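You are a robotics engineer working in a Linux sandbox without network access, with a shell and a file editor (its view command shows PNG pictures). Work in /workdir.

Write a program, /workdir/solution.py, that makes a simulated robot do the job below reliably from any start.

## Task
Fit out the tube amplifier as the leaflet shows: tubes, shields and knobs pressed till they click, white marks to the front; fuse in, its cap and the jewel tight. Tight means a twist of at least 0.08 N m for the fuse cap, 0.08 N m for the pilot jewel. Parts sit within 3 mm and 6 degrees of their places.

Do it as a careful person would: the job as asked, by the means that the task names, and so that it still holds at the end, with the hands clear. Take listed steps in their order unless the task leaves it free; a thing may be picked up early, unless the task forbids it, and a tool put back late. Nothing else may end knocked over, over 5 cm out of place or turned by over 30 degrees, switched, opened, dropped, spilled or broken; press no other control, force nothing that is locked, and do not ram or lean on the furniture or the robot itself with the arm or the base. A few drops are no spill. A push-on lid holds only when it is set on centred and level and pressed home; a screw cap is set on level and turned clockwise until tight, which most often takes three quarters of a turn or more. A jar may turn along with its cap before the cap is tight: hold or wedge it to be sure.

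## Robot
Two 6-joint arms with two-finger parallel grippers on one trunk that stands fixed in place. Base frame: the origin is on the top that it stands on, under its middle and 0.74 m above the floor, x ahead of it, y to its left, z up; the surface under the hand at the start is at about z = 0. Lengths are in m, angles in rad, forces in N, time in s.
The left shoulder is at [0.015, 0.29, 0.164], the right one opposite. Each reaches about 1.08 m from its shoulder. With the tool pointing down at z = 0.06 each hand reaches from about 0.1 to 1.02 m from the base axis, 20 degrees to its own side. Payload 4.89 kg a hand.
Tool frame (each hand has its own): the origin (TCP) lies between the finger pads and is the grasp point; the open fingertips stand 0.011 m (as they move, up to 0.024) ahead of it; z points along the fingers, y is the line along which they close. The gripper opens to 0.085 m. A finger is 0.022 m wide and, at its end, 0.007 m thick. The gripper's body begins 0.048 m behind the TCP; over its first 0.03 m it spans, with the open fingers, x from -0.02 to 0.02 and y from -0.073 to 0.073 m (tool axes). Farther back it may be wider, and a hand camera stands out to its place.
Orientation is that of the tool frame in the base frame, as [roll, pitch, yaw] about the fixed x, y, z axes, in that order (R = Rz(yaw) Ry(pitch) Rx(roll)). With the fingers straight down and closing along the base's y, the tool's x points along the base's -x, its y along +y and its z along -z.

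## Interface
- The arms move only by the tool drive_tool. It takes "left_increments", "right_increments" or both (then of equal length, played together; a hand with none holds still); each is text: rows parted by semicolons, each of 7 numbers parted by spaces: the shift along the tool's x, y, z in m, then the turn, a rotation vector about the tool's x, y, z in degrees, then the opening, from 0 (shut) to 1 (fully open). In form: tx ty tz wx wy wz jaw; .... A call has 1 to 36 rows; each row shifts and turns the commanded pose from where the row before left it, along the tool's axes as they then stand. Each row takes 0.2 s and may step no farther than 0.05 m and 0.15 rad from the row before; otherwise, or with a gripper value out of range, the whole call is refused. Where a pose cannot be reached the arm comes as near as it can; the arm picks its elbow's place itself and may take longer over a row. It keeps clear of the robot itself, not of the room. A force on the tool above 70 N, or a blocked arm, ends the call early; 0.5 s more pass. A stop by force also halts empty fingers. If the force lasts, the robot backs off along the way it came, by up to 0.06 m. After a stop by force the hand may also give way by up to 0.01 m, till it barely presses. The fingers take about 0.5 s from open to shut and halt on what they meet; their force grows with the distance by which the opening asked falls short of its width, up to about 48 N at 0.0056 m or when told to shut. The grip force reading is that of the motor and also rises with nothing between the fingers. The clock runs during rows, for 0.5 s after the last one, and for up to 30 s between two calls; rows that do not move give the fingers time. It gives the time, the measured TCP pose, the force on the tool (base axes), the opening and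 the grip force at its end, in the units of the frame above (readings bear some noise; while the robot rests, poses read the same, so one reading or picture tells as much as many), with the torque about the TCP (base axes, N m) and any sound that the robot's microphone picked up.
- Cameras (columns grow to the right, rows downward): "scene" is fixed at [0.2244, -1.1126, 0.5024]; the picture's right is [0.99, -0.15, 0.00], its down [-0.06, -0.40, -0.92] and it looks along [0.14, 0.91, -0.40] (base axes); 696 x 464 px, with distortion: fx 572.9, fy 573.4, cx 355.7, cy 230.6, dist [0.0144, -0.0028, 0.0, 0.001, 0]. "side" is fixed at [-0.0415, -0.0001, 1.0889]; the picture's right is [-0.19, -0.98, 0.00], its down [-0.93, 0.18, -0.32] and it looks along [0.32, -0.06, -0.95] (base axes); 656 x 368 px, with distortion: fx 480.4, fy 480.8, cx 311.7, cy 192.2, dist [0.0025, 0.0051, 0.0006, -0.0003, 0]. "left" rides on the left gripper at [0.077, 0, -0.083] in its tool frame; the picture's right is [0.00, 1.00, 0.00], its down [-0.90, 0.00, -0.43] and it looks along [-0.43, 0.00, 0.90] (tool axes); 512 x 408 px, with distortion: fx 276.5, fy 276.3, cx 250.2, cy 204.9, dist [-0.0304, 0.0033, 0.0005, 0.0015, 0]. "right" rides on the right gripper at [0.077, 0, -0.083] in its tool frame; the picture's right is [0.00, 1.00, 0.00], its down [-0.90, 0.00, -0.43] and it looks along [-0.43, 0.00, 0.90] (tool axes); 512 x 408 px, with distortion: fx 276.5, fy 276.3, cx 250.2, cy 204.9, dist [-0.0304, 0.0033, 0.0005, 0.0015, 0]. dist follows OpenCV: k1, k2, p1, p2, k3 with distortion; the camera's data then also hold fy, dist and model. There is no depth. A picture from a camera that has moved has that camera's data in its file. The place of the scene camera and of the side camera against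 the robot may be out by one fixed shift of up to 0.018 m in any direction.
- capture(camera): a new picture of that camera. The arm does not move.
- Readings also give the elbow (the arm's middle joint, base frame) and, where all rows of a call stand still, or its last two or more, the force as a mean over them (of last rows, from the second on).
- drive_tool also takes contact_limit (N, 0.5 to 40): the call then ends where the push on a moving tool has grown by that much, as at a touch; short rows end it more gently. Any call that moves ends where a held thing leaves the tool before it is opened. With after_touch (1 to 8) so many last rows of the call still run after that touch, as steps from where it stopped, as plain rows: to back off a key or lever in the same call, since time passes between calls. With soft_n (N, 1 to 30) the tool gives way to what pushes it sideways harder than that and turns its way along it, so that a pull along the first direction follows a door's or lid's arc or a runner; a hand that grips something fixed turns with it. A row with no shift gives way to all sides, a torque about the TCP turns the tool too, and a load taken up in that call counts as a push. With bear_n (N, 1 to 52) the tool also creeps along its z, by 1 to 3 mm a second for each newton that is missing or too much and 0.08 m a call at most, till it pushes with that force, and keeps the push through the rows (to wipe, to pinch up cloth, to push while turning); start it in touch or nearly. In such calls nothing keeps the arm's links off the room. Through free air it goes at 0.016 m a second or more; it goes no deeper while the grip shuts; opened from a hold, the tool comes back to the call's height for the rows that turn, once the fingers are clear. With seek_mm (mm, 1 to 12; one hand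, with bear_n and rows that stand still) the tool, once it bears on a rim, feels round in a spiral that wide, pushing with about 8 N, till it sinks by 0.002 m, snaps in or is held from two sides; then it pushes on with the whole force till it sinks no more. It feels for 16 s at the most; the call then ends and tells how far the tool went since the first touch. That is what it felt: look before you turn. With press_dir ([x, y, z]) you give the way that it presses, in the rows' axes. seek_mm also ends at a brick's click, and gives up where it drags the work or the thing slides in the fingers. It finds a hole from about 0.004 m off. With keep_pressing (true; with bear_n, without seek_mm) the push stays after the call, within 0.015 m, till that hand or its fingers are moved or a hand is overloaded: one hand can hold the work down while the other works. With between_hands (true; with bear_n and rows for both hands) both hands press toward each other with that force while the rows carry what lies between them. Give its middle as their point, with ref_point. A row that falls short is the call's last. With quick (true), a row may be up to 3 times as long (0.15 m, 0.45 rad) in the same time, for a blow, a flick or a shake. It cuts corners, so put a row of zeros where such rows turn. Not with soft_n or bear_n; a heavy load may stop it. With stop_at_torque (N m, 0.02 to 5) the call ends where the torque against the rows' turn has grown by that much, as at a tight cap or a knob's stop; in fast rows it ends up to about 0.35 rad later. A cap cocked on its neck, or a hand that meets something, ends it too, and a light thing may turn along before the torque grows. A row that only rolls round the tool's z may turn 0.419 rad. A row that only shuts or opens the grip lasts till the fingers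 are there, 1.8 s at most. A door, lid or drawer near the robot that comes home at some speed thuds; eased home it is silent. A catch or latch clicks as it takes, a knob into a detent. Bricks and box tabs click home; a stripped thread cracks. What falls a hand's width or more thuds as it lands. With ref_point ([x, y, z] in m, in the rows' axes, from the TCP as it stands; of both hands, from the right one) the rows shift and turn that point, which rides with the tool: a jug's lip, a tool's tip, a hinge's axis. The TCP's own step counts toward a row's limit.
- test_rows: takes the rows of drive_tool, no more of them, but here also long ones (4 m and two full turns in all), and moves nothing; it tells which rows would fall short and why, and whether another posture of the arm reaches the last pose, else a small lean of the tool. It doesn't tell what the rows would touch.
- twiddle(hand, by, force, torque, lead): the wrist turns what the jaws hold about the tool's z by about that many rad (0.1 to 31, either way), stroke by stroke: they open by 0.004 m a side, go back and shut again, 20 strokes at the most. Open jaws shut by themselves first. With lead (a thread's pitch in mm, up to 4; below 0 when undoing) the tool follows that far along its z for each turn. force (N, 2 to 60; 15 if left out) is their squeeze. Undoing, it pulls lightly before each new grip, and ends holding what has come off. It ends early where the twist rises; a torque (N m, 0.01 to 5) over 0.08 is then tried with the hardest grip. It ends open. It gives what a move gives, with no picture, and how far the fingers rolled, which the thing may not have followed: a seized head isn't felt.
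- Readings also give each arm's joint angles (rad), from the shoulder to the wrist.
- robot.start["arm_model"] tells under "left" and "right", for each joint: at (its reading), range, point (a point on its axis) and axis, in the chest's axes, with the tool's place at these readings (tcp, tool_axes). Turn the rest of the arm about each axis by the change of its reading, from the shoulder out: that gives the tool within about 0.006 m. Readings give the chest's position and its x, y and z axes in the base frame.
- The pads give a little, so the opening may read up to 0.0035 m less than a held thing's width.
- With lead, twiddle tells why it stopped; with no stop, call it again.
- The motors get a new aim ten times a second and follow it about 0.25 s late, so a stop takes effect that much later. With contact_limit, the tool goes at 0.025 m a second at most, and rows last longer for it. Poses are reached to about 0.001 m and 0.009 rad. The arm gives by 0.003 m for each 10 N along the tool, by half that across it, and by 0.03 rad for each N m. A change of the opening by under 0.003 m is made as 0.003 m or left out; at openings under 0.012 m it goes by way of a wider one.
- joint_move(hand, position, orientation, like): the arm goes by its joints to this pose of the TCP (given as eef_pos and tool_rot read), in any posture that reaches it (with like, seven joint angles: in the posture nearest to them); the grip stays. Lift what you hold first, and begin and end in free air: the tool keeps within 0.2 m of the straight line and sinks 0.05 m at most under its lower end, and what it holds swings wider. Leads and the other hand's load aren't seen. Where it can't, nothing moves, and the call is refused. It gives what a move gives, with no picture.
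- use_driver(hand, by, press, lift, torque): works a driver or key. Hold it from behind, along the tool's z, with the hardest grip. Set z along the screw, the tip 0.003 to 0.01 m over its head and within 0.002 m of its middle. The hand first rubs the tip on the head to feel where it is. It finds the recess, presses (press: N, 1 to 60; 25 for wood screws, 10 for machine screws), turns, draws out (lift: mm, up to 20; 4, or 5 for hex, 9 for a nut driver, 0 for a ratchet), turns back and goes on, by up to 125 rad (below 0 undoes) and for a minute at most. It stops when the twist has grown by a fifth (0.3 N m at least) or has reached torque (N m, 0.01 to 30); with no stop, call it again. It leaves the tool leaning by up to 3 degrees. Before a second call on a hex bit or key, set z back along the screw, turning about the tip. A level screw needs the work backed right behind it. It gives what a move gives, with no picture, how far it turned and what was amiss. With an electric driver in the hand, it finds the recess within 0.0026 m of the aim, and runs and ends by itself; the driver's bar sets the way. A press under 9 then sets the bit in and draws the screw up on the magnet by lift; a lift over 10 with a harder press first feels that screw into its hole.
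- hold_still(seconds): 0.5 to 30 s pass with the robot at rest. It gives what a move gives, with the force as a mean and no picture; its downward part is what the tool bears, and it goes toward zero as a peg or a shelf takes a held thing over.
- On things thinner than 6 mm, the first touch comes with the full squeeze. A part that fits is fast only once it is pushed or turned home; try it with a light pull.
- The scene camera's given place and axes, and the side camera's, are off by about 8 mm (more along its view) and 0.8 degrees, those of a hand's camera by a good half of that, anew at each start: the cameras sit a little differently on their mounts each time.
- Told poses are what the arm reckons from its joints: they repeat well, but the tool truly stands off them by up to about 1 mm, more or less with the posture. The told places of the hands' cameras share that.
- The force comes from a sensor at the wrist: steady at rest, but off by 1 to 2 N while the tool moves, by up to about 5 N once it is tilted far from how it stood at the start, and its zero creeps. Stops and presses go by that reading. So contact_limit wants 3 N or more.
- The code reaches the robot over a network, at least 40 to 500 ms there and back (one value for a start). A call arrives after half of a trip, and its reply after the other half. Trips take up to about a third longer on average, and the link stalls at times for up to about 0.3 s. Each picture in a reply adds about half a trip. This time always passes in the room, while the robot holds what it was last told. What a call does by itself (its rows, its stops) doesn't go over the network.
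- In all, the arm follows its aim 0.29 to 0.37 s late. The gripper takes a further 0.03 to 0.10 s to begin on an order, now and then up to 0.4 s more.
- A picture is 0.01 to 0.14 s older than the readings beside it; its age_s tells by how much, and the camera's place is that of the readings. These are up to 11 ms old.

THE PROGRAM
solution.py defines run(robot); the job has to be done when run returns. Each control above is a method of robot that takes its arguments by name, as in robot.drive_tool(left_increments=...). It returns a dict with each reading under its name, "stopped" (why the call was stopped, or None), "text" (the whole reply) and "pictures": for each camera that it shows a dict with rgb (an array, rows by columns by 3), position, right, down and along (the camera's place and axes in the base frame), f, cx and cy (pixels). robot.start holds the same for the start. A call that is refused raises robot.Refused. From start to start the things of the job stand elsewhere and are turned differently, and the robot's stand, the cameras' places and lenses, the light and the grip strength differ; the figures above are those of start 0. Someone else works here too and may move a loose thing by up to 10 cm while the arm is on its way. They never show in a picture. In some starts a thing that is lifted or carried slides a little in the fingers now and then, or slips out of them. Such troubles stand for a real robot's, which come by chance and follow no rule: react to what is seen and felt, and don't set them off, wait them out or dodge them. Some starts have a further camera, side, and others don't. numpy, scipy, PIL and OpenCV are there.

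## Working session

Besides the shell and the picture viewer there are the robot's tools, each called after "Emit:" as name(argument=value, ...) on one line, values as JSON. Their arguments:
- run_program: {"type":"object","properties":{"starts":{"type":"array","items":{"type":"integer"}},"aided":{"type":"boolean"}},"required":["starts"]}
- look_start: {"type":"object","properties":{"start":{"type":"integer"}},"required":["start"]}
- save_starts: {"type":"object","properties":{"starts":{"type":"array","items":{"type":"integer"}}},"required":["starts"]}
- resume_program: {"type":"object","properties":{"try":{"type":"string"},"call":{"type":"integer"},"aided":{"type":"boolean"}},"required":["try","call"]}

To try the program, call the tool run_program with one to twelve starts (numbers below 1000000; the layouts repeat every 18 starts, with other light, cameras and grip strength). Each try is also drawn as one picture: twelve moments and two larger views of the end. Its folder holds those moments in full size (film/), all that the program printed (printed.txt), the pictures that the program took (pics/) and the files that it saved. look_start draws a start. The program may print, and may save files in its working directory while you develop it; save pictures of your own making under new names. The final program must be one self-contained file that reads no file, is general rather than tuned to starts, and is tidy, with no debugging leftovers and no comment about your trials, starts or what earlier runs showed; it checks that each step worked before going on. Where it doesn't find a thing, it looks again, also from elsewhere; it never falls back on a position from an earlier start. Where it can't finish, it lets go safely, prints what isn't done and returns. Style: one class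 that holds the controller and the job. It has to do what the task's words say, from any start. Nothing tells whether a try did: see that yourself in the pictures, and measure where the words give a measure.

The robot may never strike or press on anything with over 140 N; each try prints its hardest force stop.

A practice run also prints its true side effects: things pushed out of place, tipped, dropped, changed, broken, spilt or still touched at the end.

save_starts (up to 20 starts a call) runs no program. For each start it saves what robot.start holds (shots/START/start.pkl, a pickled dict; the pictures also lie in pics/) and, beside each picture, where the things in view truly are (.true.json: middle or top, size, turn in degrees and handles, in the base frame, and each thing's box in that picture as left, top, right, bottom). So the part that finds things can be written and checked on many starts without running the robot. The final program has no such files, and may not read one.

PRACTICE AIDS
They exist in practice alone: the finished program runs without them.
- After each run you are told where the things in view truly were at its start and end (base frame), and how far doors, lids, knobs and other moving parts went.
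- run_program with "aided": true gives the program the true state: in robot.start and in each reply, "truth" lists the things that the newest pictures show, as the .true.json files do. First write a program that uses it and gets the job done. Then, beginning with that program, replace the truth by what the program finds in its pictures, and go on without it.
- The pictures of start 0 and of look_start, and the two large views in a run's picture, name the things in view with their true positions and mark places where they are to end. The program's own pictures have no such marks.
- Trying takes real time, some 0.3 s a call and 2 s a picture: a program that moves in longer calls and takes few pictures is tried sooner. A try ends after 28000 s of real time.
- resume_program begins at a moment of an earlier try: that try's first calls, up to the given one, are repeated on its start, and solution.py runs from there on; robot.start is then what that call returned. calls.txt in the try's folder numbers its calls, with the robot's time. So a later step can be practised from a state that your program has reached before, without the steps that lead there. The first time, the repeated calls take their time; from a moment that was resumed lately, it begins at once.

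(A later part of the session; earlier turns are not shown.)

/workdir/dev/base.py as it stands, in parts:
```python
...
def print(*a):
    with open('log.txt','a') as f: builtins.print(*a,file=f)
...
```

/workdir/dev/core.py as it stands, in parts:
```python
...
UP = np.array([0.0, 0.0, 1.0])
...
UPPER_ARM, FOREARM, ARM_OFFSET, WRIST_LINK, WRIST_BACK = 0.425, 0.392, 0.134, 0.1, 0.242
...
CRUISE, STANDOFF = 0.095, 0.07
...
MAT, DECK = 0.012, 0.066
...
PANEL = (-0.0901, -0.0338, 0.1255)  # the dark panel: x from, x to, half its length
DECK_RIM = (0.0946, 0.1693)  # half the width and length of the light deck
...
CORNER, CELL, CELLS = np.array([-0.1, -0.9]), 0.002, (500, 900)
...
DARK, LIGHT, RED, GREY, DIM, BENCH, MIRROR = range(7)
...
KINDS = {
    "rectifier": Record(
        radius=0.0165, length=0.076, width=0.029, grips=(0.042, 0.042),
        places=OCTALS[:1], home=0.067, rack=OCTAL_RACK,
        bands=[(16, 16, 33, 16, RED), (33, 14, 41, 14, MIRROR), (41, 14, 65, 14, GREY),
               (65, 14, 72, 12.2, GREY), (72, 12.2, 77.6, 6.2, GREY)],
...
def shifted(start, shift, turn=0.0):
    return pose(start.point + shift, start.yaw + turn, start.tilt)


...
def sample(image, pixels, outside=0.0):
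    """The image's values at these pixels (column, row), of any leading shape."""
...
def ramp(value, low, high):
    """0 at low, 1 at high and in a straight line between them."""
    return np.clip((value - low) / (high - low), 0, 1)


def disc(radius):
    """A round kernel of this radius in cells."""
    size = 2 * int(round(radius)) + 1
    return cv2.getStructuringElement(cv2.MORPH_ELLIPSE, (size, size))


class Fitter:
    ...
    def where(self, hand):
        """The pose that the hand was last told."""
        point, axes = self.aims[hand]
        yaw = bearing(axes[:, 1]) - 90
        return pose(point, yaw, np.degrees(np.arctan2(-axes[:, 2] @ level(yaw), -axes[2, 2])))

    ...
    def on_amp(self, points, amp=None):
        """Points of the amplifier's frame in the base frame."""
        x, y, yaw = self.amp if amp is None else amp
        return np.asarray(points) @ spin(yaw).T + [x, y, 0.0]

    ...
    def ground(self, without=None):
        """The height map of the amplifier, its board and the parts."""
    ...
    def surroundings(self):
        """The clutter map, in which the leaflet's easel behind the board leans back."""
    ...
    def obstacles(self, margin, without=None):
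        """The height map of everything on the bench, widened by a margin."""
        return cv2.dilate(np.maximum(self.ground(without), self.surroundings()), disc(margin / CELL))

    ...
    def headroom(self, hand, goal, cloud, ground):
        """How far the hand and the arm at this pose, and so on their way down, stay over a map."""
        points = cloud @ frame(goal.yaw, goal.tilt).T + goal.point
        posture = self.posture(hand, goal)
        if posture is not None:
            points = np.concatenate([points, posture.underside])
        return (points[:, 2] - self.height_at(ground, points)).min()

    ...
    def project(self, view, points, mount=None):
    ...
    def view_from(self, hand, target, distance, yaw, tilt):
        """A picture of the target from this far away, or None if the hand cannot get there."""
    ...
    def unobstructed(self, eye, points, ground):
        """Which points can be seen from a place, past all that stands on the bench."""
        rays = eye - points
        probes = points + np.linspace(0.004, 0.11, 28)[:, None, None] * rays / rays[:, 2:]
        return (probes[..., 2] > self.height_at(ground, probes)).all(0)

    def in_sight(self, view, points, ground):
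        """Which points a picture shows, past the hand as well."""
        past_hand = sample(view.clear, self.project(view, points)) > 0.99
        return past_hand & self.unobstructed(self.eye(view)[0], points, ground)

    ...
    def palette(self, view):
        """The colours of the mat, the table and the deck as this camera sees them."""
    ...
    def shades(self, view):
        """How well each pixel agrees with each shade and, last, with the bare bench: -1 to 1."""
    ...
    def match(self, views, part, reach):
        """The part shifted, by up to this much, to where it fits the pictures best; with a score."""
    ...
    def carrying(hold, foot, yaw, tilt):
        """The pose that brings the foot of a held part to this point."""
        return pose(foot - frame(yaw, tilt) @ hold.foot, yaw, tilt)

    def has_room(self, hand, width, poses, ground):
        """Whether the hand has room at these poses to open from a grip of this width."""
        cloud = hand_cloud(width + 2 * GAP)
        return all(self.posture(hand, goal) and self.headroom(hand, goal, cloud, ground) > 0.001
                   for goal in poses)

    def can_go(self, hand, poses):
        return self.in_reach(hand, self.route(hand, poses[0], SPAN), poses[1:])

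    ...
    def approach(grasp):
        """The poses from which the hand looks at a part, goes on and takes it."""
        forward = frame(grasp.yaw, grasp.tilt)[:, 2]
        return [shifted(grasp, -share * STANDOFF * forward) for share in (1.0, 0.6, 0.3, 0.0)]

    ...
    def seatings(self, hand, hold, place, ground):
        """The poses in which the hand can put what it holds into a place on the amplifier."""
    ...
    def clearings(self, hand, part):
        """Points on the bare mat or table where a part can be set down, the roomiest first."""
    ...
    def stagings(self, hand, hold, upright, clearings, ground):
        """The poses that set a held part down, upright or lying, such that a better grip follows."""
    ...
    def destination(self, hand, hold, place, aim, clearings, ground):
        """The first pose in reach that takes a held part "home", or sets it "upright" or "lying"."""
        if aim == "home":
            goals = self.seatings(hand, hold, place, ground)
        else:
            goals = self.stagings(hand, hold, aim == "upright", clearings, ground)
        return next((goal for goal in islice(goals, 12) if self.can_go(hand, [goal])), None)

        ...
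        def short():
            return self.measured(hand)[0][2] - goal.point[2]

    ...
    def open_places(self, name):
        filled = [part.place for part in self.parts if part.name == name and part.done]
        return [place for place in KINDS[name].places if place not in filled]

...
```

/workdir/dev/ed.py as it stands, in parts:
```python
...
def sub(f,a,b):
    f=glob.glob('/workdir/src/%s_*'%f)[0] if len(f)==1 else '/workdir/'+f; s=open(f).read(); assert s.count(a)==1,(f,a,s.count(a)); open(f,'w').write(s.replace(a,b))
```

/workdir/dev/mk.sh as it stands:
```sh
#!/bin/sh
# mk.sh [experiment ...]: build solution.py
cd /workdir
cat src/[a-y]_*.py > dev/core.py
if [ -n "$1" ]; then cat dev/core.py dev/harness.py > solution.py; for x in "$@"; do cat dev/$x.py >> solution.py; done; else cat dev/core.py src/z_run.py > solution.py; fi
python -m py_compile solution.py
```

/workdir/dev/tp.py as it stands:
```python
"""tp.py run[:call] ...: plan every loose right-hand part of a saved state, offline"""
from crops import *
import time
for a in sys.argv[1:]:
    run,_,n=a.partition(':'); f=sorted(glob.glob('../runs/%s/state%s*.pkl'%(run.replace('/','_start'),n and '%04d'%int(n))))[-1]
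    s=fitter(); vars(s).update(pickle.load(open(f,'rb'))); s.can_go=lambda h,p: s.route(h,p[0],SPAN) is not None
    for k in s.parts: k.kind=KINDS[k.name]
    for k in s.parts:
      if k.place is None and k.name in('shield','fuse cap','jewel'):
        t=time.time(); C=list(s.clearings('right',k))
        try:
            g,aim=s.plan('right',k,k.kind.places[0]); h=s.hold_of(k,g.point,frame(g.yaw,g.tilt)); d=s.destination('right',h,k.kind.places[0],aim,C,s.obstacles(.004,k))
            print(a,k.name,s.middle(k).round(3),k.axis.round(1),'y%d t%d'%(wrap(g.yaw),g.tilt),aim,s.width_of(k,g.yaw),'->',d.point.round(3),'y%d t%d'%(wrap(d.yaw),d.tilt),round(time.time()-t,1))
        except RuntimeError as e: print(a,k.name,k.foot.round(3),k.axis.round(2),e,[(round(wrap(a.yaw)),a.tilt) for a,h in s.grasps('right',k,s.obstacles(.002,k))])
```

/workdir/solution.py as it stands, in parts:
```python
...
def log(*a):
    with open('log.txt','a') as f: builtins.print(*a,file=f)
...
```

```bash
cd /workdir/dev; for d in /workdir/runs/037*; do echo "== $d"; grep -E "TROUBLE|!!|truth \[|set down|END|DONE" $d/log.txt | cut -c1-200 | head -40; done | head -190
```

```text
== /workdir/runs/037_start113
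       truth []
  74.9 #52 !! dropped fuse cap at [ 0.456 -0.29   0.128]
  74.9 #52 TROUBLE RuntimeError('it was dropped') ['  File "solution.py", line 430, in travel', '    ~~~~~~~~~^^^^^^^^^^^^^', "    s.L('!! dropped',s.held[h].part.name,'at',at.round(3)); raise Runtime
       truth [('e cap', [0.462, -0.317, 0.022], 89)]
 138.6 #89  set down [ 428.7 -410.    30.8] y-0 t0
 183.4 #120  set down [ 416.7 -386.1   24.3] y-120 t60
 387.4 #217 DONE fuse cap
 419.9 #241    !! heard: thud
 422.6 #242 !! dropped jewel at [ 0.361 -0.246  0.17 ]
 422.6 #242 TROUBLE RuntimeError('it was dropped') ['  File "solution.py", line 430, in travel', '    ~~~~~~~~~^^^^^^^^^^^^^', "    s.L('!! dropped',s.held[h].part.name,'at',at.round(3)); raise Runtim
       truth [('e cap', [0.302, 0.132, 0.098], 0)]
 665.1 #377 DONE jewel
 687.9 #399  set down [ 428.2 -310.    42.8] y-0 t15
 778.1 #465 DONE knob
 803.5 #485 !! dropped knob at [ 0.263 -0.08   0.147]
 803.5 #485 TROUBLE RuntimeError('it was dropped') ['  File "solution.py", line 430, in travel', '    ~~~~~~~~~^^^^^^^^^^^^^', "    s.L('!! dropped',s.held[h].part.name,'at',at.round(3)); raise Runtim
       truth [('e cap', [0.302, 0.132, 0.098], 0), ('jewel', [0.302, -0.132, 0.08], 0), (' knob', [0.264, -0.08, 0.077], 7), (' knob', [0.25, 0.093, 0.079], 0)]
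 998.1 #580    !! heard: thud
1000.8 #581 !! dropped knob at [ 0.342 -0.169  0.178]
1000.8 #581 TROUBLE RuntimeError('it was dropped') ['  File "solution.py", line 430, in travel', '    ~~~~~~~~~^^^^^^^^^^^^^', "    s.L('!! dropped',s.held[h].part.name,'at',at.round(3)); raise Runtim
       truth [('e cap', [0.302, 0.132, 0.098], 0), ('jewel', [0.302, -0.132, 0.08], 0), (' knob', [0.264, -0.08, 0.077], 7), (' knob', [0.338, -0.203, 0.022], 180), (' knob', [0.25, 0.093, 0.079], 0)]
1190.6 #695  set down [ 429.3 -310.    43.9] y-0 t15
1195.5 #699 !! dropped knob at [ 0.297 -0.265  0.127]
1195.5 #699 TROUBLE RuntimeError('it was dropped') ['  File "solution.py", line 430, in travel', '    ~~~~~~~~~^^^^^^^^^^^^^', "    s.L('!! dropped',s.held[h].part.name,'at',at.round(3)); raise Runtim
       truth [('e cap', [0.302, 0.132, 0.098], 0), ('jewel', [0.302, -0.132, 0.08], 0), (' knob', [0.264, -0.08, 0.077], 7), (' knob', [0.338, -0.203, 0.022], 180), (' knob', [0.25, 0.093, 0.079], 0)]
1349.4 #781 TROUBLE RuntimeError('there is no way to take the knob') ['                 ~~~~~~~~~^^^^^^^^^^^^^^^^^^^', "    c=time.process_time(); n=s.robot.n; g,aim=super().plan(h,p,place); s.L(' pla
       truth [('e cap', [0.302, 0.132, 0.098], 0), ('jewel', [0.302, -0.132, 0.08], 0), (' knob', [0.264, -0.08, 0.077], 7), (' knob', [0.338, -0.203, 0.022], 180), (' knob', [0.25, 0.093, 0.079], 0)]
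1585.9 #898 DONE knob
1594.4 #905 TROUBLE RuntimeError('there is no way to take the knob') ['                 ~~~~~~~~~^^^^^^^^^^^^^^^^^^^', "    c=time.process_time(); n=s.robot.n; g,aim=super().plan(h,p,place); s.L(' pla
       truth [('e cap', [0.302, 0.132, 0.098], 0), ('jewel', [0.302, -0.132, 0.08], 0), (' knob', [0.264, -0.08, 0.077], 7), (' knob', [0.338, -0.203, 0.022], 180), (' knob', [0.25, 0.031, 0.079], 0),
1776.8 #986 TROUBLE RuntimeError('there is no way to take the knob') ['                 ~~~~~~~~~^^^^^^^^^^^^^^^^^^^', "    c=time.process_time(); n=s.robot.n; g,aim=super().plan(h,p,place); s.L(' pla
       truth [('e cap', [0.302, 0.132, 0.098], 0), ('jewel', [0.302, -0.132, 0.08], 0), (' knob', [0.264, -0.08, 0.077], 7), (' knob', [0.338, -0.203, 0.022], 180), (' knob', [0.25, 0.031, 0.079], 0),
1955.8 #1068 TROUBLE RuntimeError('there is no way to take the knob') ['                 ~~~~~~~~~^^^^^^^^^^^^^^^^^^^', "    c=time.process_time(); n=s.robot.n; g,aim=super().plan(h,p,place); s.L(' pl
1955.8 #1068 TROUBLE GAVE UP knob there is no way to take the knob
1964.4 #1072 END
== /workdir/runs/037_start124
       truth []
  69.0 #48    !! heard: thud
  71.6 #49 !! dropped fuse cap at [ 0.438 -0.215  0.18 ]
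  71.6 #49 TROUBLE RuntimeError('it was dropped') ['  File "solution.py", line 430, in travel', '    ~~~~~~~~~^^^^^^^^^^^^^', "    s.L('!! dropped',s.held[h].part.name,'at',at.round(3)); raise Runtime
       truth [('e cap', [0.359, -0.199, 0.022], 89)]
 111.4 #73 TROUBLE RuntimeError('there is no way to take the fuse cap') ['                 ~~~~~~~~~^^^^^^^^^^^^^^^^^^^', "    c=time.process_time(); n=s.robot.n; g,aim=super().plan(h,p,place); s.L(' 
       truth [('e cap', [0.359, -0.199, 0.022], 89)]
 151.1 #96 TROUBLE RuntimeError('there is no way to take the fuse cap') ['                 ~~~~~~~~~^^^^^^^^^^^^^^^^^^^', "    c=time.process_time(); n=s.robot.n; g,aim=super().plan(h,p,place); s.L(' 
       truth [('e cap', [0.359, -0.199, 0.022], 89)]
 301.9 #180 TROUBLE RuntimeError('there is no way to take the fuse cap') ['                 ~~~~~~~~~^^^^^^^^^^^^^^^^^^^', "    c=time.process_time(); n=s.robot.n; g,aim=super().plan(h,p,place); s.L('
       truth [('e cap', [0.359, -0.199, 0.022], 89)]
 340.0 #203 TROUBLE RuntimeError('there is no way to take the fuse cap') ['                 ~~~~~~~~~^^^^^^^^^^^^^^^^^^^', "    c=time.process_time(); n=s.robot.n; g,aim=super().plan(h,p,place); s.L('
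       truth [('e cap', [0.359, -0.199, 0.022], 89)]
 379.7 #226 TROUBLE RuntimeError('there is no way to take the fuse cap') ['                 ~~~~~~~~~^^^^^^^^^^^^^^^^^^^', "    c=time.process_time(); n=s.robot.n; g,aim=super().plan(h,p,place); s.L('
       truth [('e cap', [0.359, -0.199, 0.022], 89)]
 419.9 #249 TROUBLE RuntimeError('there is no way to take the fuse cap') ['                 ~~~~~~~~~^^^^^^^^^^^^^^^^^^^', "    c=time.process_time(); n=s.robot.n; g,aim=super().plan(h,p,place); s.L('
 419.9 #249 TROUBLE GAVE UP fuse cap there is no way to take the fuse cap
 447.4 #274    !! heard: thud
 450.1 #275 !! dropped jewel at [ 0.405 -0.14   0.175]
 450.1 #275 TROUBLE RuntimeError('it was dropped') ['  File "solution.py", line 430, in travel', '    ~~~~~~~~~^^^^^^^^^^^^^', "    s.L('!! dropped',s.held[h].part.name,'at',at.round(3)); raise Runtim
       truth [('e cap', [0.359, -0.199, 0.022], 89)]
       truth [('e cap', [0.359, -0.199, 0.022], 89)]
       truth [('e cap', [0.359, -0.199, 0.022], 89)]
       truth [('e cap', [0.359, -0.199, 0.022], 89)]
       truth [('e cap', [0.359, -0.199, 0.022], 89)]
       truth [('e cap', [0.359, -0.199, 0.022], 89)]
1353.8 #705 TROUBLE GAVE UP jewel no jewel was found
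1410.4 #727 !! dropped knob at [ 0.303 -0.069  0.146]
1410.4 #727 TROUBLE RuntimeError('it was dropped') ['  File "solution.py", line 430, in travel', '    ~~~~~~~~~^^^^^^^^^^^^^', "    s.L('!! dropped',s.held[h].part.name,'at',at.round(3)); raise Runtim
       truth [('e cap', [0.359, -0.199, 0.022], 89), (' knob', [0.303, -0.069, 0.076], 0)]
1638.8 #853 DONE knob
1663.1 #873 !! dropped knob at [ 0.359 -0.132  0.16 ]
1663.1 #873 TROUBLE RuntimeError('it was dropped') ['  File "solution.py", line 430, in travel', '    ~~~~~~~~~^^^^^^^^^^^^^', "    s.L('!! dropped',s.held[h].part.name,'at',at.round(3)); raise Runtim
       truth [('e cap', [0.359, -0.201, 0.022], 89), (' knob', [0.356, -0.156, 0.022], 180), (' knob', [0.3, 0.081, 0.079], 0), (' knob', [0.303, -0.069, 0.076], 0)]
1844.9 #965 !! dropped knob at [ 0.29  -0.124  0.131]
1844.9 #965 TROUBLE RuntimeError('it was dropped') ['  File "solution.py", line 430, in travel', '    ~~~~~~~~~^^^^^^^^^^^^^', "    s.L('!! dropped',s.held[h].part.name,'at',at.round(3)); raise Runtim
       truth [('e cap', [0.359, -0.201, 0.022], 89), (' knob', [0.294, -0.179, 0.023], 101), (' knob', [0.356, -0.156, 0.022], 180), (' knob', [0.3, 0.081, 0.079], 0), (' knob', [0.303, -0.069, 0.076]
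       truth [('e cap', [0.359, -0.201, 0.022], 89), (' knob', [0.294, -0.179, 0.023], 101), (' knob', [0.356, -0.156, 0.022], 180), (' knob', [0.3, 0.081, 0.079], 0), (' knob', [0.303, -0.069, 0.076]
       truth [('e cap', [0.359, -0.201, 0.022], 89), (' knob', [0.294, -0.179, 0.023], 101), (' knob', [0.356, -0.156, 0.022], 180), (' knob', [0.3, 0.081, 0.079], 0), (' knob', [0.303, -0.069, 0.076]
       truth [('e cap', [0.359, -0.201, 0.022], 89), (' knob', [0.294, -0.179, 0.023], 101), (' knob', [0.356, -0.156, 0.022], 180), (' knob', [0.3, 0.081, 0.079], 0), (' knob', [0.303, -0.069, 0.076]
== /workdir/runs/037_start130
       truth []
  89.7 #48    !! heard: thud
  92.9 #49 !! dropped fuse cap at [ 0.467 -0.079  0.172]
  92.9 #49 TROUBLE RuntimeError('it was dropped') ['  File "solution.py", line 430, in travel', '    ~~~~~~~~~^^^^^^^^^^^^^', "    s.L('!! dropped',s.held[h].part.name,'at',at.round(3)); raise Runtime
       truth []
 145.5 #73 TROUBLE RuntimeError('the fuse cap is no longer where it was seen') ['         ~~~~~~~~~~~~~~~^^^^^', '    self.find_posture(hand, part)', '  File "solution.py", line 1160, in find_posture'
       truth []
 217.5 #96 TROUBLE RuntimeError('the fuse cap is no longer where it was seen') ['         ~~~~~~~~~~~~~~~^^^^^', '    self.find_posture(hand, part)', '  File "solution.py", line 1160, in find_posture'
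       truth []
 417.5 #178 TROUBLE RuntimeError('there is no way to take the fuse cap') ['                 ~~~~~~~~~^^^^^^^^^^^^^^^^^^^', "    c=time.process_time(); n=s.robot.n; g,aim=super().plan(h,p,place); s.L('
       truth []
 501.6 #207 TROUBLE RuntimeError('there is no way to take the fuse cap') ['                 ~~~~~~~~~^^^^^^^^^^^^^^^^^^^', "    c=time.process_time(); n=s.robot.n; g,aim=super().plan(h,p,place); s.L('
       truth []
 590.3 #237 TROUBLE RuntimeError('there is no way to take the fuse cap') ['                 ~~~~~~~~~^^^^^^^^^^^^^^^^^^^', "    c=time.process_time(); n=s.robot.n; g,aim=super().plan(h,p,place); s.L('
       truth []
 676.8 #266 TROUBLE RuntimeError('there is no way to take the fuse cap') ['                 ~~~~~~~~~^^^^^^^^^^^^^^^^^^^', "    c=time.process_time(); n=s.robot.n; g,aim=super().plan(h,p,place); s.L('
 676.8 #266 TROUBLE GAVE UP fuse cap there is no way to take the fuse cap
 717.5 #290    !! heard: thud
 720.9 #291 !! dropped jewel at [ 0.397 -0.393  0.126]
 720.9 #291 TROUBLE RuntimeError('it was dropped') ['  File "solution.py", line 430, in travel', '    ~~~~~~~~~^^^^^^^^^^^^^', "    s.L('!! dropped',s.held[h].part.name,'at',at.round(3)); raise Runtim
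       truth []
1047.7 #436 DONE jewel
1073.5 #457  set down [ 481.4 -462.    31. ] y0 t15
1076.3 #460    !! heard: thud
1079.6 #461 !! dropped knob at [ 0.242 -0.35   0.126]
1079.6 #461 TROUBLE RuntimeError('it was dropped') ['  File "solution.py", line 430, in travel', '    ~~~~~~~~~^^^^^^^^^^^^^', "    s.L('!! dropped',s.held[h].part.name,'at',at.round(3)); raise Runtim
       truth [('jewel', [0.352, -0.183, 0.08], 0)]
1173.2 #505 !! dropped knob at [ 0.344 -0.209  0.142]
1173.2 #505 TROUBLE RuntimeError('it was dropped') ['  File "solution.py", line 430, in travel', '    ~~~~~~~~~^^^^^^^^^^^^^', "    s.L('!! dropped',s.held[h].part.name,'at',at.round(3)); raise Runtim
       truth [('jewel', [0.352, -0.183, 0.08], 0), (' knob', [0.344, -0.209, 0.076], 0)]
1424.0 #621 DONE knob
1450.1 #640  set down [ 481.6 -462.    31.1] y0 t15
1453.0 #643    !! heard: thud
1456.2 #644 !! dropped knob at [ 0.27  -0.353  0.126]
1456.2 #644 TROUBLE RuntimeError('it was dropped') ['  File "solution.py", line 430, in travel', '    ~~~~~~~~~^^^^^^^^^^^^^', "    s.L('!! dropped',s.held[h].part.name,'at',at.round(3)); raise Runtim
       truth [('jewel', [0.352, -0.183, 0.08], 0), (' knob', [0.344, -0.209, 0.076], 0), (' knob', [0.3, -0.082, 0.079], 0)]
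1653.9 #739 !! dropped knob at [ 0.391 -0.306  0.179]
1653.9 #739 TROUBLE RuntimeError('it was dropped') ['  File "solution.py", line 430, in travel', '    ~~~~~~~~~^^^^^^^^^^^^^', "    s.L('!! dropped',s.held[h].part.name,'at',at.round(3)); raise Runtim
       truth [('jewel', [0.352, -0.183, 0.08], 0), (' knob', [0.344, -0.209, 0.076], 0), (' knob', [0.3, -0.082, 0.079], 0)]
1862.5 #831  set down [ 482.5 -462.    32.1] y0 t15
== /workdir/runs/037_start131
       truth []
  77.5 #48    !! heard: thud
  80.5 #49 !! dropped fuse cap at [ 0.443 -0.349  0.129]
  80.5 #49 TROUBLE RuntimeError('it was dropped') ['  File "solution.py", line 430, in travel', '    ~~~~~~~~~^^^^^^^^^^^^^', "    s.L('!! dropped',s.held[h].part.name,'at',at.round(3)); raise Runtime
       truth []
 310.3 #150 DONE fuse cap
 346.6 #174    !! heard: thud
 349.8 #175 !! dropped jewel at [ 0.372 -0.282  0.123]
 349.8 #175 TROUBLE RuntimeError('it was dropped') ['  File "solution.py", line 430, in travel', '    ~~~~~~~~~^^^^^^^^^^^^^', "    s.L('!! dropped',s.held[h].part.name,'at',at.round(3)); raise Runtim
       truth [('e cap', [0.302, 0.132, 0.098], 0)]
 614.0 #307 DONE jewel
 640.4 #329  set down [ 428.5 -310.    43.8] y0 t15
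 646.7 #333 !! dropped knob at [ 0.285 -0.211  0.137]
 646.7 #333 TROUBLE RuntimeError('it was dropped') ['  File "solution.py", line 430, in travel', '    ~~~~~~~~~^^^^^^^^^^^^^', "    s.L('!! dropped',s.held[h].part.name,'at',at.round(3)); raise Runtim
       truth [('e cap', [0.302, 0.132, 0.098], 0), ('jewel', [0.302, -0.132, 0.08], 0), (' knob', [0.251, -0.184, 0.023], 101)]
 863.9 #447  set down [ 430.6 -310.    43. ] y0 t15
 909.7 #478    !! heard: thud, thud
 912.8 #479 !! dropped knob at [ 0.42  -0.248  0.178]
 912.8 #479 TROUBLE RuntimeError('it was dropped') ['  File "solution.py", line 430, in travel', '    ~~~~~~~~~^^^^^^^^^^^^^', "    s.L('!! dropped',s.held[h].part.name,'at',at.round(3)); raise Runtim
       truth [('e cap', [0.302, 0.132, 0.098], 0), ('jewel', [0.302, -0.132, 0.08], 0), (' knob', [0.417, -0.268, 0.022], 180), (' knob', [0.251, -0.184, 0.023], 101)]
1102.2 #562 TROUBLE RuntimeError('there is no way to take the knob') ['                 ~~~~~~~~~^^^^^^^^^^^^^^^^^^^', "    c=time.process_time(); n=s.robot.n; g,aim=super().plan(h,p,place); s.L(' pla
       truth [('e cap', [0.302, 0.132, 0.098], 0), ('jewel', [0.302, -0.132, 0.08], 0), (' knob', [0.417, -0.268, 0.022], 180), (' knob', [0.251, -0.184, 0.023], 101)]
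1303.6 #659  set down [ 426.1 -329.7   40.8] y90 t-45
1306.8 #662    !! heard: thud
1310.0 #663 !! dropped knob at [ 0.423 -0.29   0.134]
1310.0 #663 TROUBLE RuntimeError('it was dropped') ['  File "solution.py", line 430, in travel', '    ~~~~~~~~~^^^^^^^^^^^^^', "    s.L('!! dropped',s.held[h].part.name,'at',at.round(3)); raise Runtim
       truth [('e cap', [0.302, 0.132, 0.098], 0), ('jewel', [0.302, -0.132, 0.08], 0), (' knob', [0.438, -0.253, 0.023], 101), (' knob', [0.251, -0.184, 0.023], 101)]
1457.8 #742 DONE knob
1467.5 #748 TROUBLE RuntimeError('there is no way to take the knob') ['                 ~~~~~~~~~^^^^^^^^^^^^^^^^^^^', "    c=time.process_time(); n=s.robot.n; g,aim=super().plan(h,p,place); s.L(' pla
       truth [('e cap', [0.302, 0.132, 0.098], 0), ('jewel', [0.302, -0.132, 0.08], 0), (' knob', [0.25, 0.093, 0.079], 0), (' knob', [0.438, -0.253, 0.023], 101), (' knob', [0.252, -0.184, 0.023], 10
1524.4 #779  set down [ 426.1 -329.8   41.4] y90 t-56
1625.3 #835 DONE knob
1634.2 #841 TROUBLE RuntimeError('there is no way to take the knob') ['                 ~~~~~~~~~^^^^^^^^^^^^^^^^^^^', "    c=time.process_time(); n=s.robot.n; g,aim=super().plan(h,p,place); s.L(' pla
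       truth [('e cap', [0.302, 0.132, 0.098], 0), ('jewel', [0.302, -0.132, 0.08], 0), (' knob', [0.25, 0.093, 0.079], 0), (' knob', [0.25, -0.093, 0.079], 0), (' knob', [0.252, -0.183, 0.023], 101)]
1924.2 #987 DONE knob
1933.4 #993 TROUBLE RuntimeError('there is no way to take the knob') ['                 ~~~~~~~~~^^^^^^^^^^^^^^^^^^^', "    c=time.process_time(); n=s.robot.n; g,aim=super().plan(h,p,place); s.L(' pla
1933.4 #993 TROUBLE GAVE UP knob there is no way to take the knob
1943.9 #997 END
== /workdir/runs/037_start134
       truth [('jewel', [0.403, -0.459, 0.01], 90)]
  74.2 #48    !! heard: thud
  76.8 #49 !! dropped fuse cap at [ 0.45  -0.16   0.181]
  76.8 #49 TROUBLE RuntimeError('it was dropped') ['  File "solution.py", line 430, in travel', '    ~~~~~~~~~^^^^^^^^^^^^^', "    s.L('!! dropped',s.held[h].part.name,'at',at.round(3)); raise Runtime
       truth [('e cap', [0.483, -0.131, 0.022], 89), ('jewel', [0.403, -0.459, 0.01], 90)]
 276.2 #146  set down [ 476.2 -381.    34.5] y-90 t70
 471.6 #241 DONE fuse cap
 499.5 #262  set down [ 463.4 -451.7   26.8] y-30 t-45
 502.1 #265    !! heard: thud
 504.7 #266 !! dropped jewel at [ 0.414 -0.445  0.132]
 504.7 #266 TROUBLE RuntimeError('it was dropped') ['  File "solution.py", line 430, in travel', '    ~~~~~~~~~^^^^^^^^^^^^^', "    s.L('!! dropped',s.held[h].part.name,'at',at.round(3)); raise Runtim
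       truth [('e cap', [0.353, 0.082, 0.098], 0), ('jewel', [0.424, -0.389, 0.022], 90)]
 558.2 #297  set down [ 462.7 -451.3   27.8] y-30 t-45
 789.3 #430 DONE jewel
 810.4 #447  set down [ 481.6 -460.    31.5] y0 t15
 851.6 #479    !! heard: thud
 854.2 #480 !! dropped knob at [ 0.496 -0.331  0.124]
 854.2 #480 TROUBLE RuntimeError('it was dropped') ['  File "solution.py", line 430, in travel', '    ~~~~~~~~~^^^^^^^^^^^^^', "    s.L('!! dropped',s.held[h].part.name,'at',at.round(3)); raise Runtim
       truth [('e cap', [0.353, 0.081, 0.098], 0), ('jewel', [0.352, -0.183, 0.08], 0)]
 943.4 #546 DONE knob
 967.5 #566 !! dropped knob at [ 0.391 -0.344  0.128]
 967.5 #566 TROUBLE RuntimeError('it was dropped') ['  File "solution.py", line 430, in travel', '    ~~~~~~~~~^^^^^^^^^^^^^', "    s.L('!! dropped',s.held[h].part.name,'at',at.round(3)); raise Runtim
       truth [('e cap', [0.353, 0.081, 0.098], 0), ('jewel', [0.352, -0.183, 0.08], 0), (' knob', [0.301, -0.02, 0.079], 0)]
1007.8 #597    !! heard: thud
1010.4 #598 !! dropped knob at [ 0.495 -0.332  0.163]
1010.4 #598 TROUBLE RuntimeError('it was dropped') ['  File "solution.py", line 430, in travel', '    ~~~~~~~~~^^^^^^^^^^^^^', "    s.L('!! dropped',s.held[h].part.name,'at',at.round(3)); raise Runtim
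       truth [('e cap', [0.353, 0.081, 0.098], 0), ('jewel', [0.352, -0.183, 0.08], 0), (' knob', [0.301, -0.02, 0.079], 0)]
1222.5 #726 DONE knob
1243.6 #745    !! heard: thud
1246.5 #746 !! dropped knob at [ 0.412 -0.217  0.178]
1246.5 #746 TROUBLE RuntimeError('it was dropped') ['  File "solution.py", line 430, in travel', '    ~~~~~~~~~^^^^^^^^^^^^^', "    s.L('!! dropped',s.held[h].part.name,'at',at.round(3)); raise Runtim
       truth [('e cap', [0.353, 0.081, 0.098], 0), ('jewel', [0.352, -0.183, 0.08], 0), (' knob', [0.301, 0.042, 0.079], 0), (' knob', [0.301, -0.02, 0.079], 0), (' knob', [0.416, -0.256, 0.022], 180)
```

```bash
cd /workdir/src; awk 'length>100 {print FILENAME":"FNR": "length}' *.py | tr '\n' ' '; python -m pyflakes --version; python -m black --version; python -m ruff --version; cat ../dev/ed.py; cat ../dev/harness.py
```

```text
a_head.py:67: 101 a_head.py:69: 103 a_head.py:70: 103 b_motion.py:104: 103 b_motion.py:153: 101 c_space.py:64: 101 d_amp.py:123: 102 d_amp.py:168: 105 d_amp.py:172: 102 d_amp.py:175: 114 d_amp.py:209: 106 e_parts.py:11: 103 e_parts.py:34: 117 e_parts.py:61: 104 e_parts.py:66: 122 e_parts.py:67: 104 e_parts.py:80: 107 e_parts.py:89: 101 e_parts.py:108: 112 e_parts.py:141: 103 e_parts.py:152: 101 e_parts.py:242: 106 e_parts.py:243: 114 e_parts.py:255: 104 e_parts.py:257: 102 f_survey.py:8: 108 f_survey.py:70: 101 f_survey.py:77: 106 g_plan.py:83: 103 g_plan.py:110: 101 g_plan.py:124: 101 g_plan.py:140: 111 g_plan.py:142: 113 h_handle.py:113: 101 h_handle.py:225: 101 i_job.py:20: 109 i_job.py:97: 109 import glob
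def sub(f,a,b):
    f=glob.glob('/workdir/src/%s_*'%f)[0] if len(f)==1 else '/workdir/'+f; s=open(f).read(); assert s.count(a)==1,(f,a,s.count(a)); open(f,'w').write(s.replace(a,b))

import builtins, pickle, time, traceback
def log(*a):
    with open('log.txt','a') as f: builtins.print(*a,file=f)
NAMES={'rectifier':'rectifier tube','power tube':'power tube','preamp tube':'preamp tube','shield':'tube shield','fuse':'glass fuse','fuse cap':'fuse cap','jewel':'pilot jewel','knob':'amplifier knob'}
class Dev(Fitter):
    n=0; tag='v'; keep=True
    def view_of(s,hand,picture):
        v=super().view_of(hand,picture); s.n+=1; v.n=s.n
        if s.keep:
            pic=dict(picture); rgb=pic.pop('rgb'); name='v%03d_%s'%(s.n,s.tag); cv2.imwrite(name+'.png',rgb[...,::-1])
            h=s.held[hand]
            pickle.dump(dict(pic=pic,hand=hand,read={k:x for k,x in s.readings.items() if k not in('pictures','arm_model')},mounts=dict(s.mounts),amp=s.amp,
                hold=None if h is None else dict(name=h.part.name,foot=h.foot,axis=h.axis),
                parts=[{k:x for k,x in vars(p).items() if k!='kind'} for p in s.parts]),open(name+'.pkl','wb'))
        return v
    def t(s): return round(s.readings['time_s'],1)
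python3.13: No module named pyflakes
python3.13: No module named black
python3.13: No module named ruff
```

```bash
cd /workdir/dev; cp -r ../src /workdir/dev/src_0640; cat > a.py <<'EOF'
from ed import sub
sub('a','''LOOKOUTS = {
    "left": [((0.0, 0.27), 0.42, 0, 25), ((0.02, 0.27), 0.28, -70, -5), ((0.02, 0.27), 0.28, 40, -5),
             ((0.0, 0.27), 0.28, 0, 25), ((-0.05, 0.30), 0.32, -130, 15), ((0.1, 0.3), 0.4, 0, 50)],
    "right": [((0.05, -0.29), 0.42, 0, 25), ((0.12, -0.22), 0.48, 0, 55), ((0.0, -0.29), 0.3, 120, 15),
              ((0.07, -0.31), 0.3, 60, 10), ((0.0, -0.38), 0.34, 90, 30), ((0.12, -0.38), 0.34, 0, 20),
              ((-0.12, -0.25), 0.36, 150, 20), ((0.2, -0.15), 0.36, 30, 25)],
}''','''LOOKOUTS = {
    "left": [((0.0, 0.27), 0.42, 0, 25), ((0.02, 0.27), 0.28, -70, -5),
             ((0.02, 0.27), 0.28, 40, -5), ((0.0, 0.27), 0.28, 0, 25),
             ((-0.05, 0.30), 0.32, -130, 15), ((0.1, 0.3), 0.4, 0, 50)],
    "right": [((0.05, -0.29), 0.42, 0, 25), ((0.12, -0.22), 0.48, 0, 55),
              ((0.0, -0.29), 0.3, 120, 15), ((0.07, -0.31), 0.3, 60, 10),
              ((0.0, -0.38), 0.34, 90, 30), ((0.12, -0.38), 0.34, 0, 20),
              ((-0.12, -0.25), 0.36, 150, 20), ((0.2, -0.15), 0.36, 30, 25)],
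}''')
sub('a','''HIDEOUTS = [(0.19, 0.36), (0.18, 0.10), (0.18, -0.12), (-0.14, -0.12), (-0.14, 0.10), (-0.05, 0.45)]''',
'''HIDEOUTS = [(0.19, 0.36), (0.18, 0.1), (0.18, -0.12), (-0.14, -0.12), (-0.14, 0.1), (-0.05, 0.45)]''')
sub('b','''        forearm = span - np.outer([0, 0.08, 0.16, FOREARM], np.cos(slope) * ahead + np.sin(slope) * UP)
''','''        along = np.cos(slope) * ahead + np.sin(slope) * UP
        forearm = span - np.outer([0, 0.08, 0.16, FOREARM], along)
''')
sub('b','''        heights = maximum_filter1d(
            [step.point[2] + max(-self.headroom(hand, step, cloud, ground), 0) for step in poses], 7)
''','''        lifts = [max(-self.headroom(hand, step, cloud, ground), 0) for step in poses]
        heights = maximum_filter1d([step.point[2] + lift for step, lift in zip(poses, lifts)], 7)
''')
sub('c','''        return cv2.dilate(np.maximum(self.ground(without), self.surroundings()), disc(margin / CELL))
''','''        ground = np.maximum(self.ground(without), self.surroundings())
        return cv2.dilate(ground, disc(margin / CELL))
''')
sub('d','''"""The deck's edges in a picture: points of the model, their pixels and the edges' normals."""''','''"""The deck's edges in a picture: points of the model, their pixels and normals there."""''')
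sub('d','''                gaps = [((self.project(view, self.on_amp(points, amp), mount) - pixels) * normals).sum(1)
                        for view, (points, pixels, normals) in zip(views, matches)]
                return np.concatenate(gaps + [0.1 * change])

            fit = least_squares(misses, np.zeros(9 if with_mount else 3), loss="soft_l1", f_scale=0.4)
''','''                gaps = []
                for view, (points, pixels, normals) in zip(views, matches):
                    expected = self.project(view, self.on_amp(points, amp), mount)
                    gaps.append(((expected - pixels) * normals).sum(1))
                return np.concatenate(gaps + [0.1 * change])

            unchanged = np.zeros(9 if with_mount else 3)
            fit = least_squares(misses, unchanged, loss="soft_l1", f_scale=0.4)
''')
sub('d','''        sideways = np.isin(np.abs(np.concatenate([match[0] for match in matches])[:, 1]), (PANEL[2], DECK_RIM[1]))
''','''        matched = np.concatenate([match[0] for match in matches])
        sideways = np.isin(np.abs(matched[:, 1]), (PANEL[2], DECK_RIM[1]))
''')
sub('d','''        views = []
        for yaw, tilt, distance in ((75, 10, 0.24)''','''        views, target = [], self.on_amp([-0.015, 0, DECK])
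        for yaw, tilt, distance in ((75, 10, 0.24)''')
sub('d','''view = self.view_from(hand, self.on_amp([-0.015, 0, DECK]), distance, self.amp[2] + yaw, tilt)''','''view = self.view_from(hand, target, distance, self.amp[2] + yaw, tilt)''')
sub('e','''            colours = sample(view.rgb, self.project(view, points))[self.in_sight(view, points, ground)]
''','''            seen = self.in_sight(view, points, ground)
            colours = sample(view.rgb, self.project(view, points))[seen]
''')
sub('e','''                likeness = ramp(strength, 0.3, 0.6)
                bench = np.maximum(bench, likeness * ramp(view.grey / palette[name].mean(), dimmest, dimmest + 0.15))
''','''                lit = ramp(view.grey / palette[name].mean(), dimmest, dimmest + 0.15)
                bench = np.maximum(bench, ramp(strength, 0.3, 0.6) * lit)
''')
sub('e','''"""How a part would look: the corner of a patch, and in it each shade's and a border's share."""''','''"""How a part would look: a patch's corner, and in it each shade's and a border's share."""''')
sub('e','''        layers = []
        for low, inner, high, outer, shade in sorted(part.kind.bands, key=lambda band: -abs(band[0] + band[2] - 2 * eye)):
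            points = np.concatenate([low * part.axis + inner * rings, high * part.axis + outer * rings])
''','''        layers = []
        far_first = sorted(part.kind.bands, key=lambda band: -abs(band[0] + band[2] - 2 * eye))
        for low, inner, high, outer, shade in far_first:
            points = np.vstack([low * part.axis + inner * rings, high * part.axis + outer * rings])
''')
sub('e','''        shares = {shade: cv2.resize(np.float32(labels == shade), tuple(size), interpolation=cv2.INTER_AREA)
                  for shade in range(MIRROR + 1) if (labels == shade).any()}
''','''        shares = {shade: cv2.resize(np.float32(labels == shade), tuple(size),
                                    interpolation=cv2.INTER_AREA)
                  for shade in range(MIRROR + 1) if (labels == shade).any()}
''')
sub('e','''"""The part shifted, by up to this much, to where it fits the pictures best; with a score."""''','''"""The part, shifted by up to this much to where it fits the pictures best, and scored."""''')
sub('e','''                scores = sum(cv2.matchTemplate(cv2.warpAffine(shades[shade], window, size), share, cv2.TM_CCORR)
                             for shade, share in shares.items())
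''','''                scores = sum(cv2.matchTemplate(cv2.warpAffine(shades[shade], window, size), share,
                                               cv2.TM_CCORR) for shade, share in shares.items())
''')
sub('e','''            part = max((self.match(views, guess, reach) for guess in tries), key=lambda fit: fit.score)
''','''            fits = [self.match(views, guess, reach) for guess in tries]
            part = max(fits, key=lambda fit: fit.score)
''')
sub('e','''        peaks = (depth == cv2.dilate(depth, disc(0.012 / pixel))) & (depth > 0.005) & (depth < 0.022)
''','''        peaks = depth == cv2.dilate(depth, disc(0.012 / pixel))
        peaks &= (depth > 0.005) & (depth < 0.022)
''')
sub('e','''        seen = (sample(view.open, pixels[16]).min(0) > 0.99) & (facing > (0.25 if inner == outer else -1))
        strength = seen * (core - flanks) / (core + flanks + 20) * (1 - 0.1 * (across[11:-11, None] / 0.001) ** 2)
''','''        seen = sample(view.open, pixels[16]).min(0) > 0.99
        seen &= facing > (0.25 if inner == outer else -1)
        central = 1 - 0.1 * (across[11:-11, None] / 0.001) ** 2
        strength = seen * central * (core - flanks) / (core + flanks + 20)
''')
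sub('e','''        inner, outer = (self.project(view, centre + (radius + gap) * ring) for gap in (-0.0014, 0.0014))
        shifts = np.array(list(product(np.arange(-7, 7.1, 0.5), repeat=2)))[:, None]
        inside, outside = (np.log(sample(view.rgb, pixels + shifts) + 8) for pixels in (inner, outer))
''','''        circles = [self.project(view, centre + (radius + gap) * ring) for gap in (-0.0014, 0.0014)]
        shifts = np.array(list(product(np.arange(-7, 7.1, 0.5), repeat=2)))[:, None]
        inside, outside = (np.log(sample(view.rgb, pixels + shifts) + 8) for pixels in circles)
''')
sub('f','''        board = self.on_amp(list(product(np.linspace(-0.14, 0.14, 8), np.linspace(-0.33, 0.33, 16), [MAT])))
        pixels = self.project(view, board).astype(int)
''','''        board = list(product(np.linspace(-0.14, 0.14, 8), np.linspace(-0.33, 0.33, 16), [MAT]))
        pixels = self.project(view, self.on_amp(board)).astype(int)
''')
sub('f','''        return self.unobstructed(eye, behind, np.where(ground > MAT + 0.001, ground, 0)).mean() > 0.9
''','''        raised = np.where(ground > MAT + 0.001, ground, 0)
        return self.unobstructed(eye, behind, raised).mean() > 0.9
''')
sub('f','''        loose = part.place is None and not part.racked
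        for plain, (yaw, tilt), distance in product((True, False)[not loose :], directions, (0.18, 0.22)):
''','''        demands = (True, False) if part.place is None and not part.racked else (False,)
        for plain, (yaw, tilt), distance in product(demands, directions, (0.18, 0.22)):
''')
sub('g','''        for turn in turns:
            goal = self.carrying(hold, self.on_amp([*place, kind.home]), self.amp[2] + turn, hold.lean)
''','''        foot = self.on_amp([*place, kind.home])
        for turn in turns:
            goal = self.carrying(hold, foot, self.amp[2] + turn, hold.lean)
''')
sub('g','''"""The poses that set a held part down, upright or lying, such that a better grip follows."""''','''"""The poses that set a held part down, upright or lying, so that a better grip follows."""''')
sub('g','''"""The first pose in reach that takes a held part "home", or sets it "upright" or "lying"."""''','''"""The first pose in reach that brings a held part home, or sets it upright or lying."""''')
sub('g','''    def destination(self, hand, hold, place, aim, clearings, ground):
        """The first pose in reach that brings a held part home, or sets it upright or lying."""
        if aim == "home":
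            goals = self.seatings(hand, hold, place, ground)
        else:
            goals = self.stagings(hand, hold, aim == "upright", clearings, ground)
        return next(''','''    def destinations(self, hand, hold, place, aim, clearings, ground):
        """The poses that bring a held part home, or set it down upright or lying."""
        if aim == "home":
            return self.seatings(hand, hold, place, ground)
        return self.stagings(hand, hold, aim == "upright", clearings, ground)

    def reachable(self, hand, goals):
        """The first of these poses to which the hand can go, or None."""
        return next(''')
sub('g','''                if key in refused or (aim == "home" and not any(self.seatings(hand, hold, place, grounds[1]))):
                    continue
                if aim != "home" and not any(self.stagings(hand, hold, aim == "upright", clearings, grounds[1])):
                    continue
                if not self.can_go(hand, self.approach(grasp) + [shifted(grasp, CRUISE * UP)]):
                    refused.add(key)
                elif self.destination(hand, hold, place, aim, clearings, grounds[1]) is not None:
                    return grasp, aim
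''','''                goals = self.destinations(hand, hold, place, aim, clearings, grounds[1])
                first = None if key in refused else next(goals, None)
                if first is None:
                    continue
                if not self.can_go(hand, self.approach(grasp) + [shifted(grasp, CRUISE * UP)]):
                    refused.add(key)
                elif self.reachable(hand, chain([first], goals)) is not None:
                    return grasp, aim
''')
sub('a','from itertools import islice,','from itertools import chain, islice,')
sub('h','''            if short() < near or "held" in stopped and (short() < 0.0075 or first - short() > 0.004):
                return True
''','''            entered = short() < 0.0075 or first - short() > 0.004
            if short() < near or "held" in stopped and entered:
                return True
''')
sub('h','''            swings = [shifted(middle, 0, way * angle) for angle in range(10, 45, 5)]
            free = takewhile(lambda end: self.has_room(hand, part.kind.width, [end], ground), swings)
            ends.append([swings[0], *free][-1])
''','''            turns = [shifted(middle, 0, way * angle) for angle in range(10, 45, 5)]
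            free = takewhile(lambda end: self.has_room(hand, part.kind.width, [end], ground), turns)
            ends.append([turns[0], *free][-1])
''')
sub('i','''            clearings = list(self.clearings(hand, part))
            for margin in (0.004, 0.002):
                goal = self.destination(hand, self.held[hand], place, aim, clearings, self.obstacles(margin))
                if goal is not None:
''','''            hold, clearings = self.held[hand], list(self.clearings(hand, part))
            for margin in (0.004, 0.002):
                goals = self.destinations(hand, hold, place, aim, clearings, self.obstacles(margin))
                goal = self.reachable(hand, goals)
                if goal is not None:
''')
sub('i','''            missing = [f"{len(self.open_places(name))} x {name}" for name in KINDS if self.open_places(name)]
            print(f"Gave up, since {trouble}. Not fitted: {', '.join(missing)}.")
''','''            counts = {name: len(self.open_places(name)) for name in KINDS}
            missing = ", ".join(f"{count} x {name}" for name, count in counts.items() if count)
            print(f"Gave up, since {trouble}. Not fitted: {missing}.")
''')
EOF
python a.py; cd ../src; awk 'length>100 {print FILENAME":"FNR": "length}' *.py; cd ../dev; grep -n "destination" *.py | grep -v core.py; sh mk.sh; tail -5 ../solution.py; wc -l ../solution.py
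```

```text
a.py:129:sub('g','''    def destination(self, hand, hold, place, aim, clearings, ground):
a.py:135:        return next(''','''    def destinations(self, hand, hold, place, aim, clearings, ground):
a.py:150:                elif self.destination(hand, hold, place, aim, clearings, grounds[1]) is not None:
a.py:152:''','''                goals = self.destinations(hand, hold, place, aim, clearings, grounds[1])
a.py:177:                goal = self.destination(hand, self.held[hand], place, aim, clearings, self.obstacles(margin))
a.py:181:                goals = self.destinations(hand, hold, place, aim, clearings, self.obstacles(margin))
tp.py:12:            g,aim=s.plan('right',k,k.kind.places[0]); h=s.hold_of(k,g.point,frame(g.yaw,g.tilt)); d=s.destination('right',h,k.kind.places[0],aim,C,s.obstacles(.004,k))
                print(f"The {hand} hand is not clear, since {trouble}.")


def run(robot):
    Fitter(robot).work()
1724 ../solution.py
```

```bash
cd /workdir/dev; sed -i "s/d=s.destination('right',h,k.kind.places\[0\],aim,C,s.obstacles(.004,k))/d=s.reachable('right',s.destinations('right',h,k.kind.places[0],aim,C,s.obstacles(.004,k)))/" tp.py; cp ../solution.py final_038.py
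```

```text
(no output)
```

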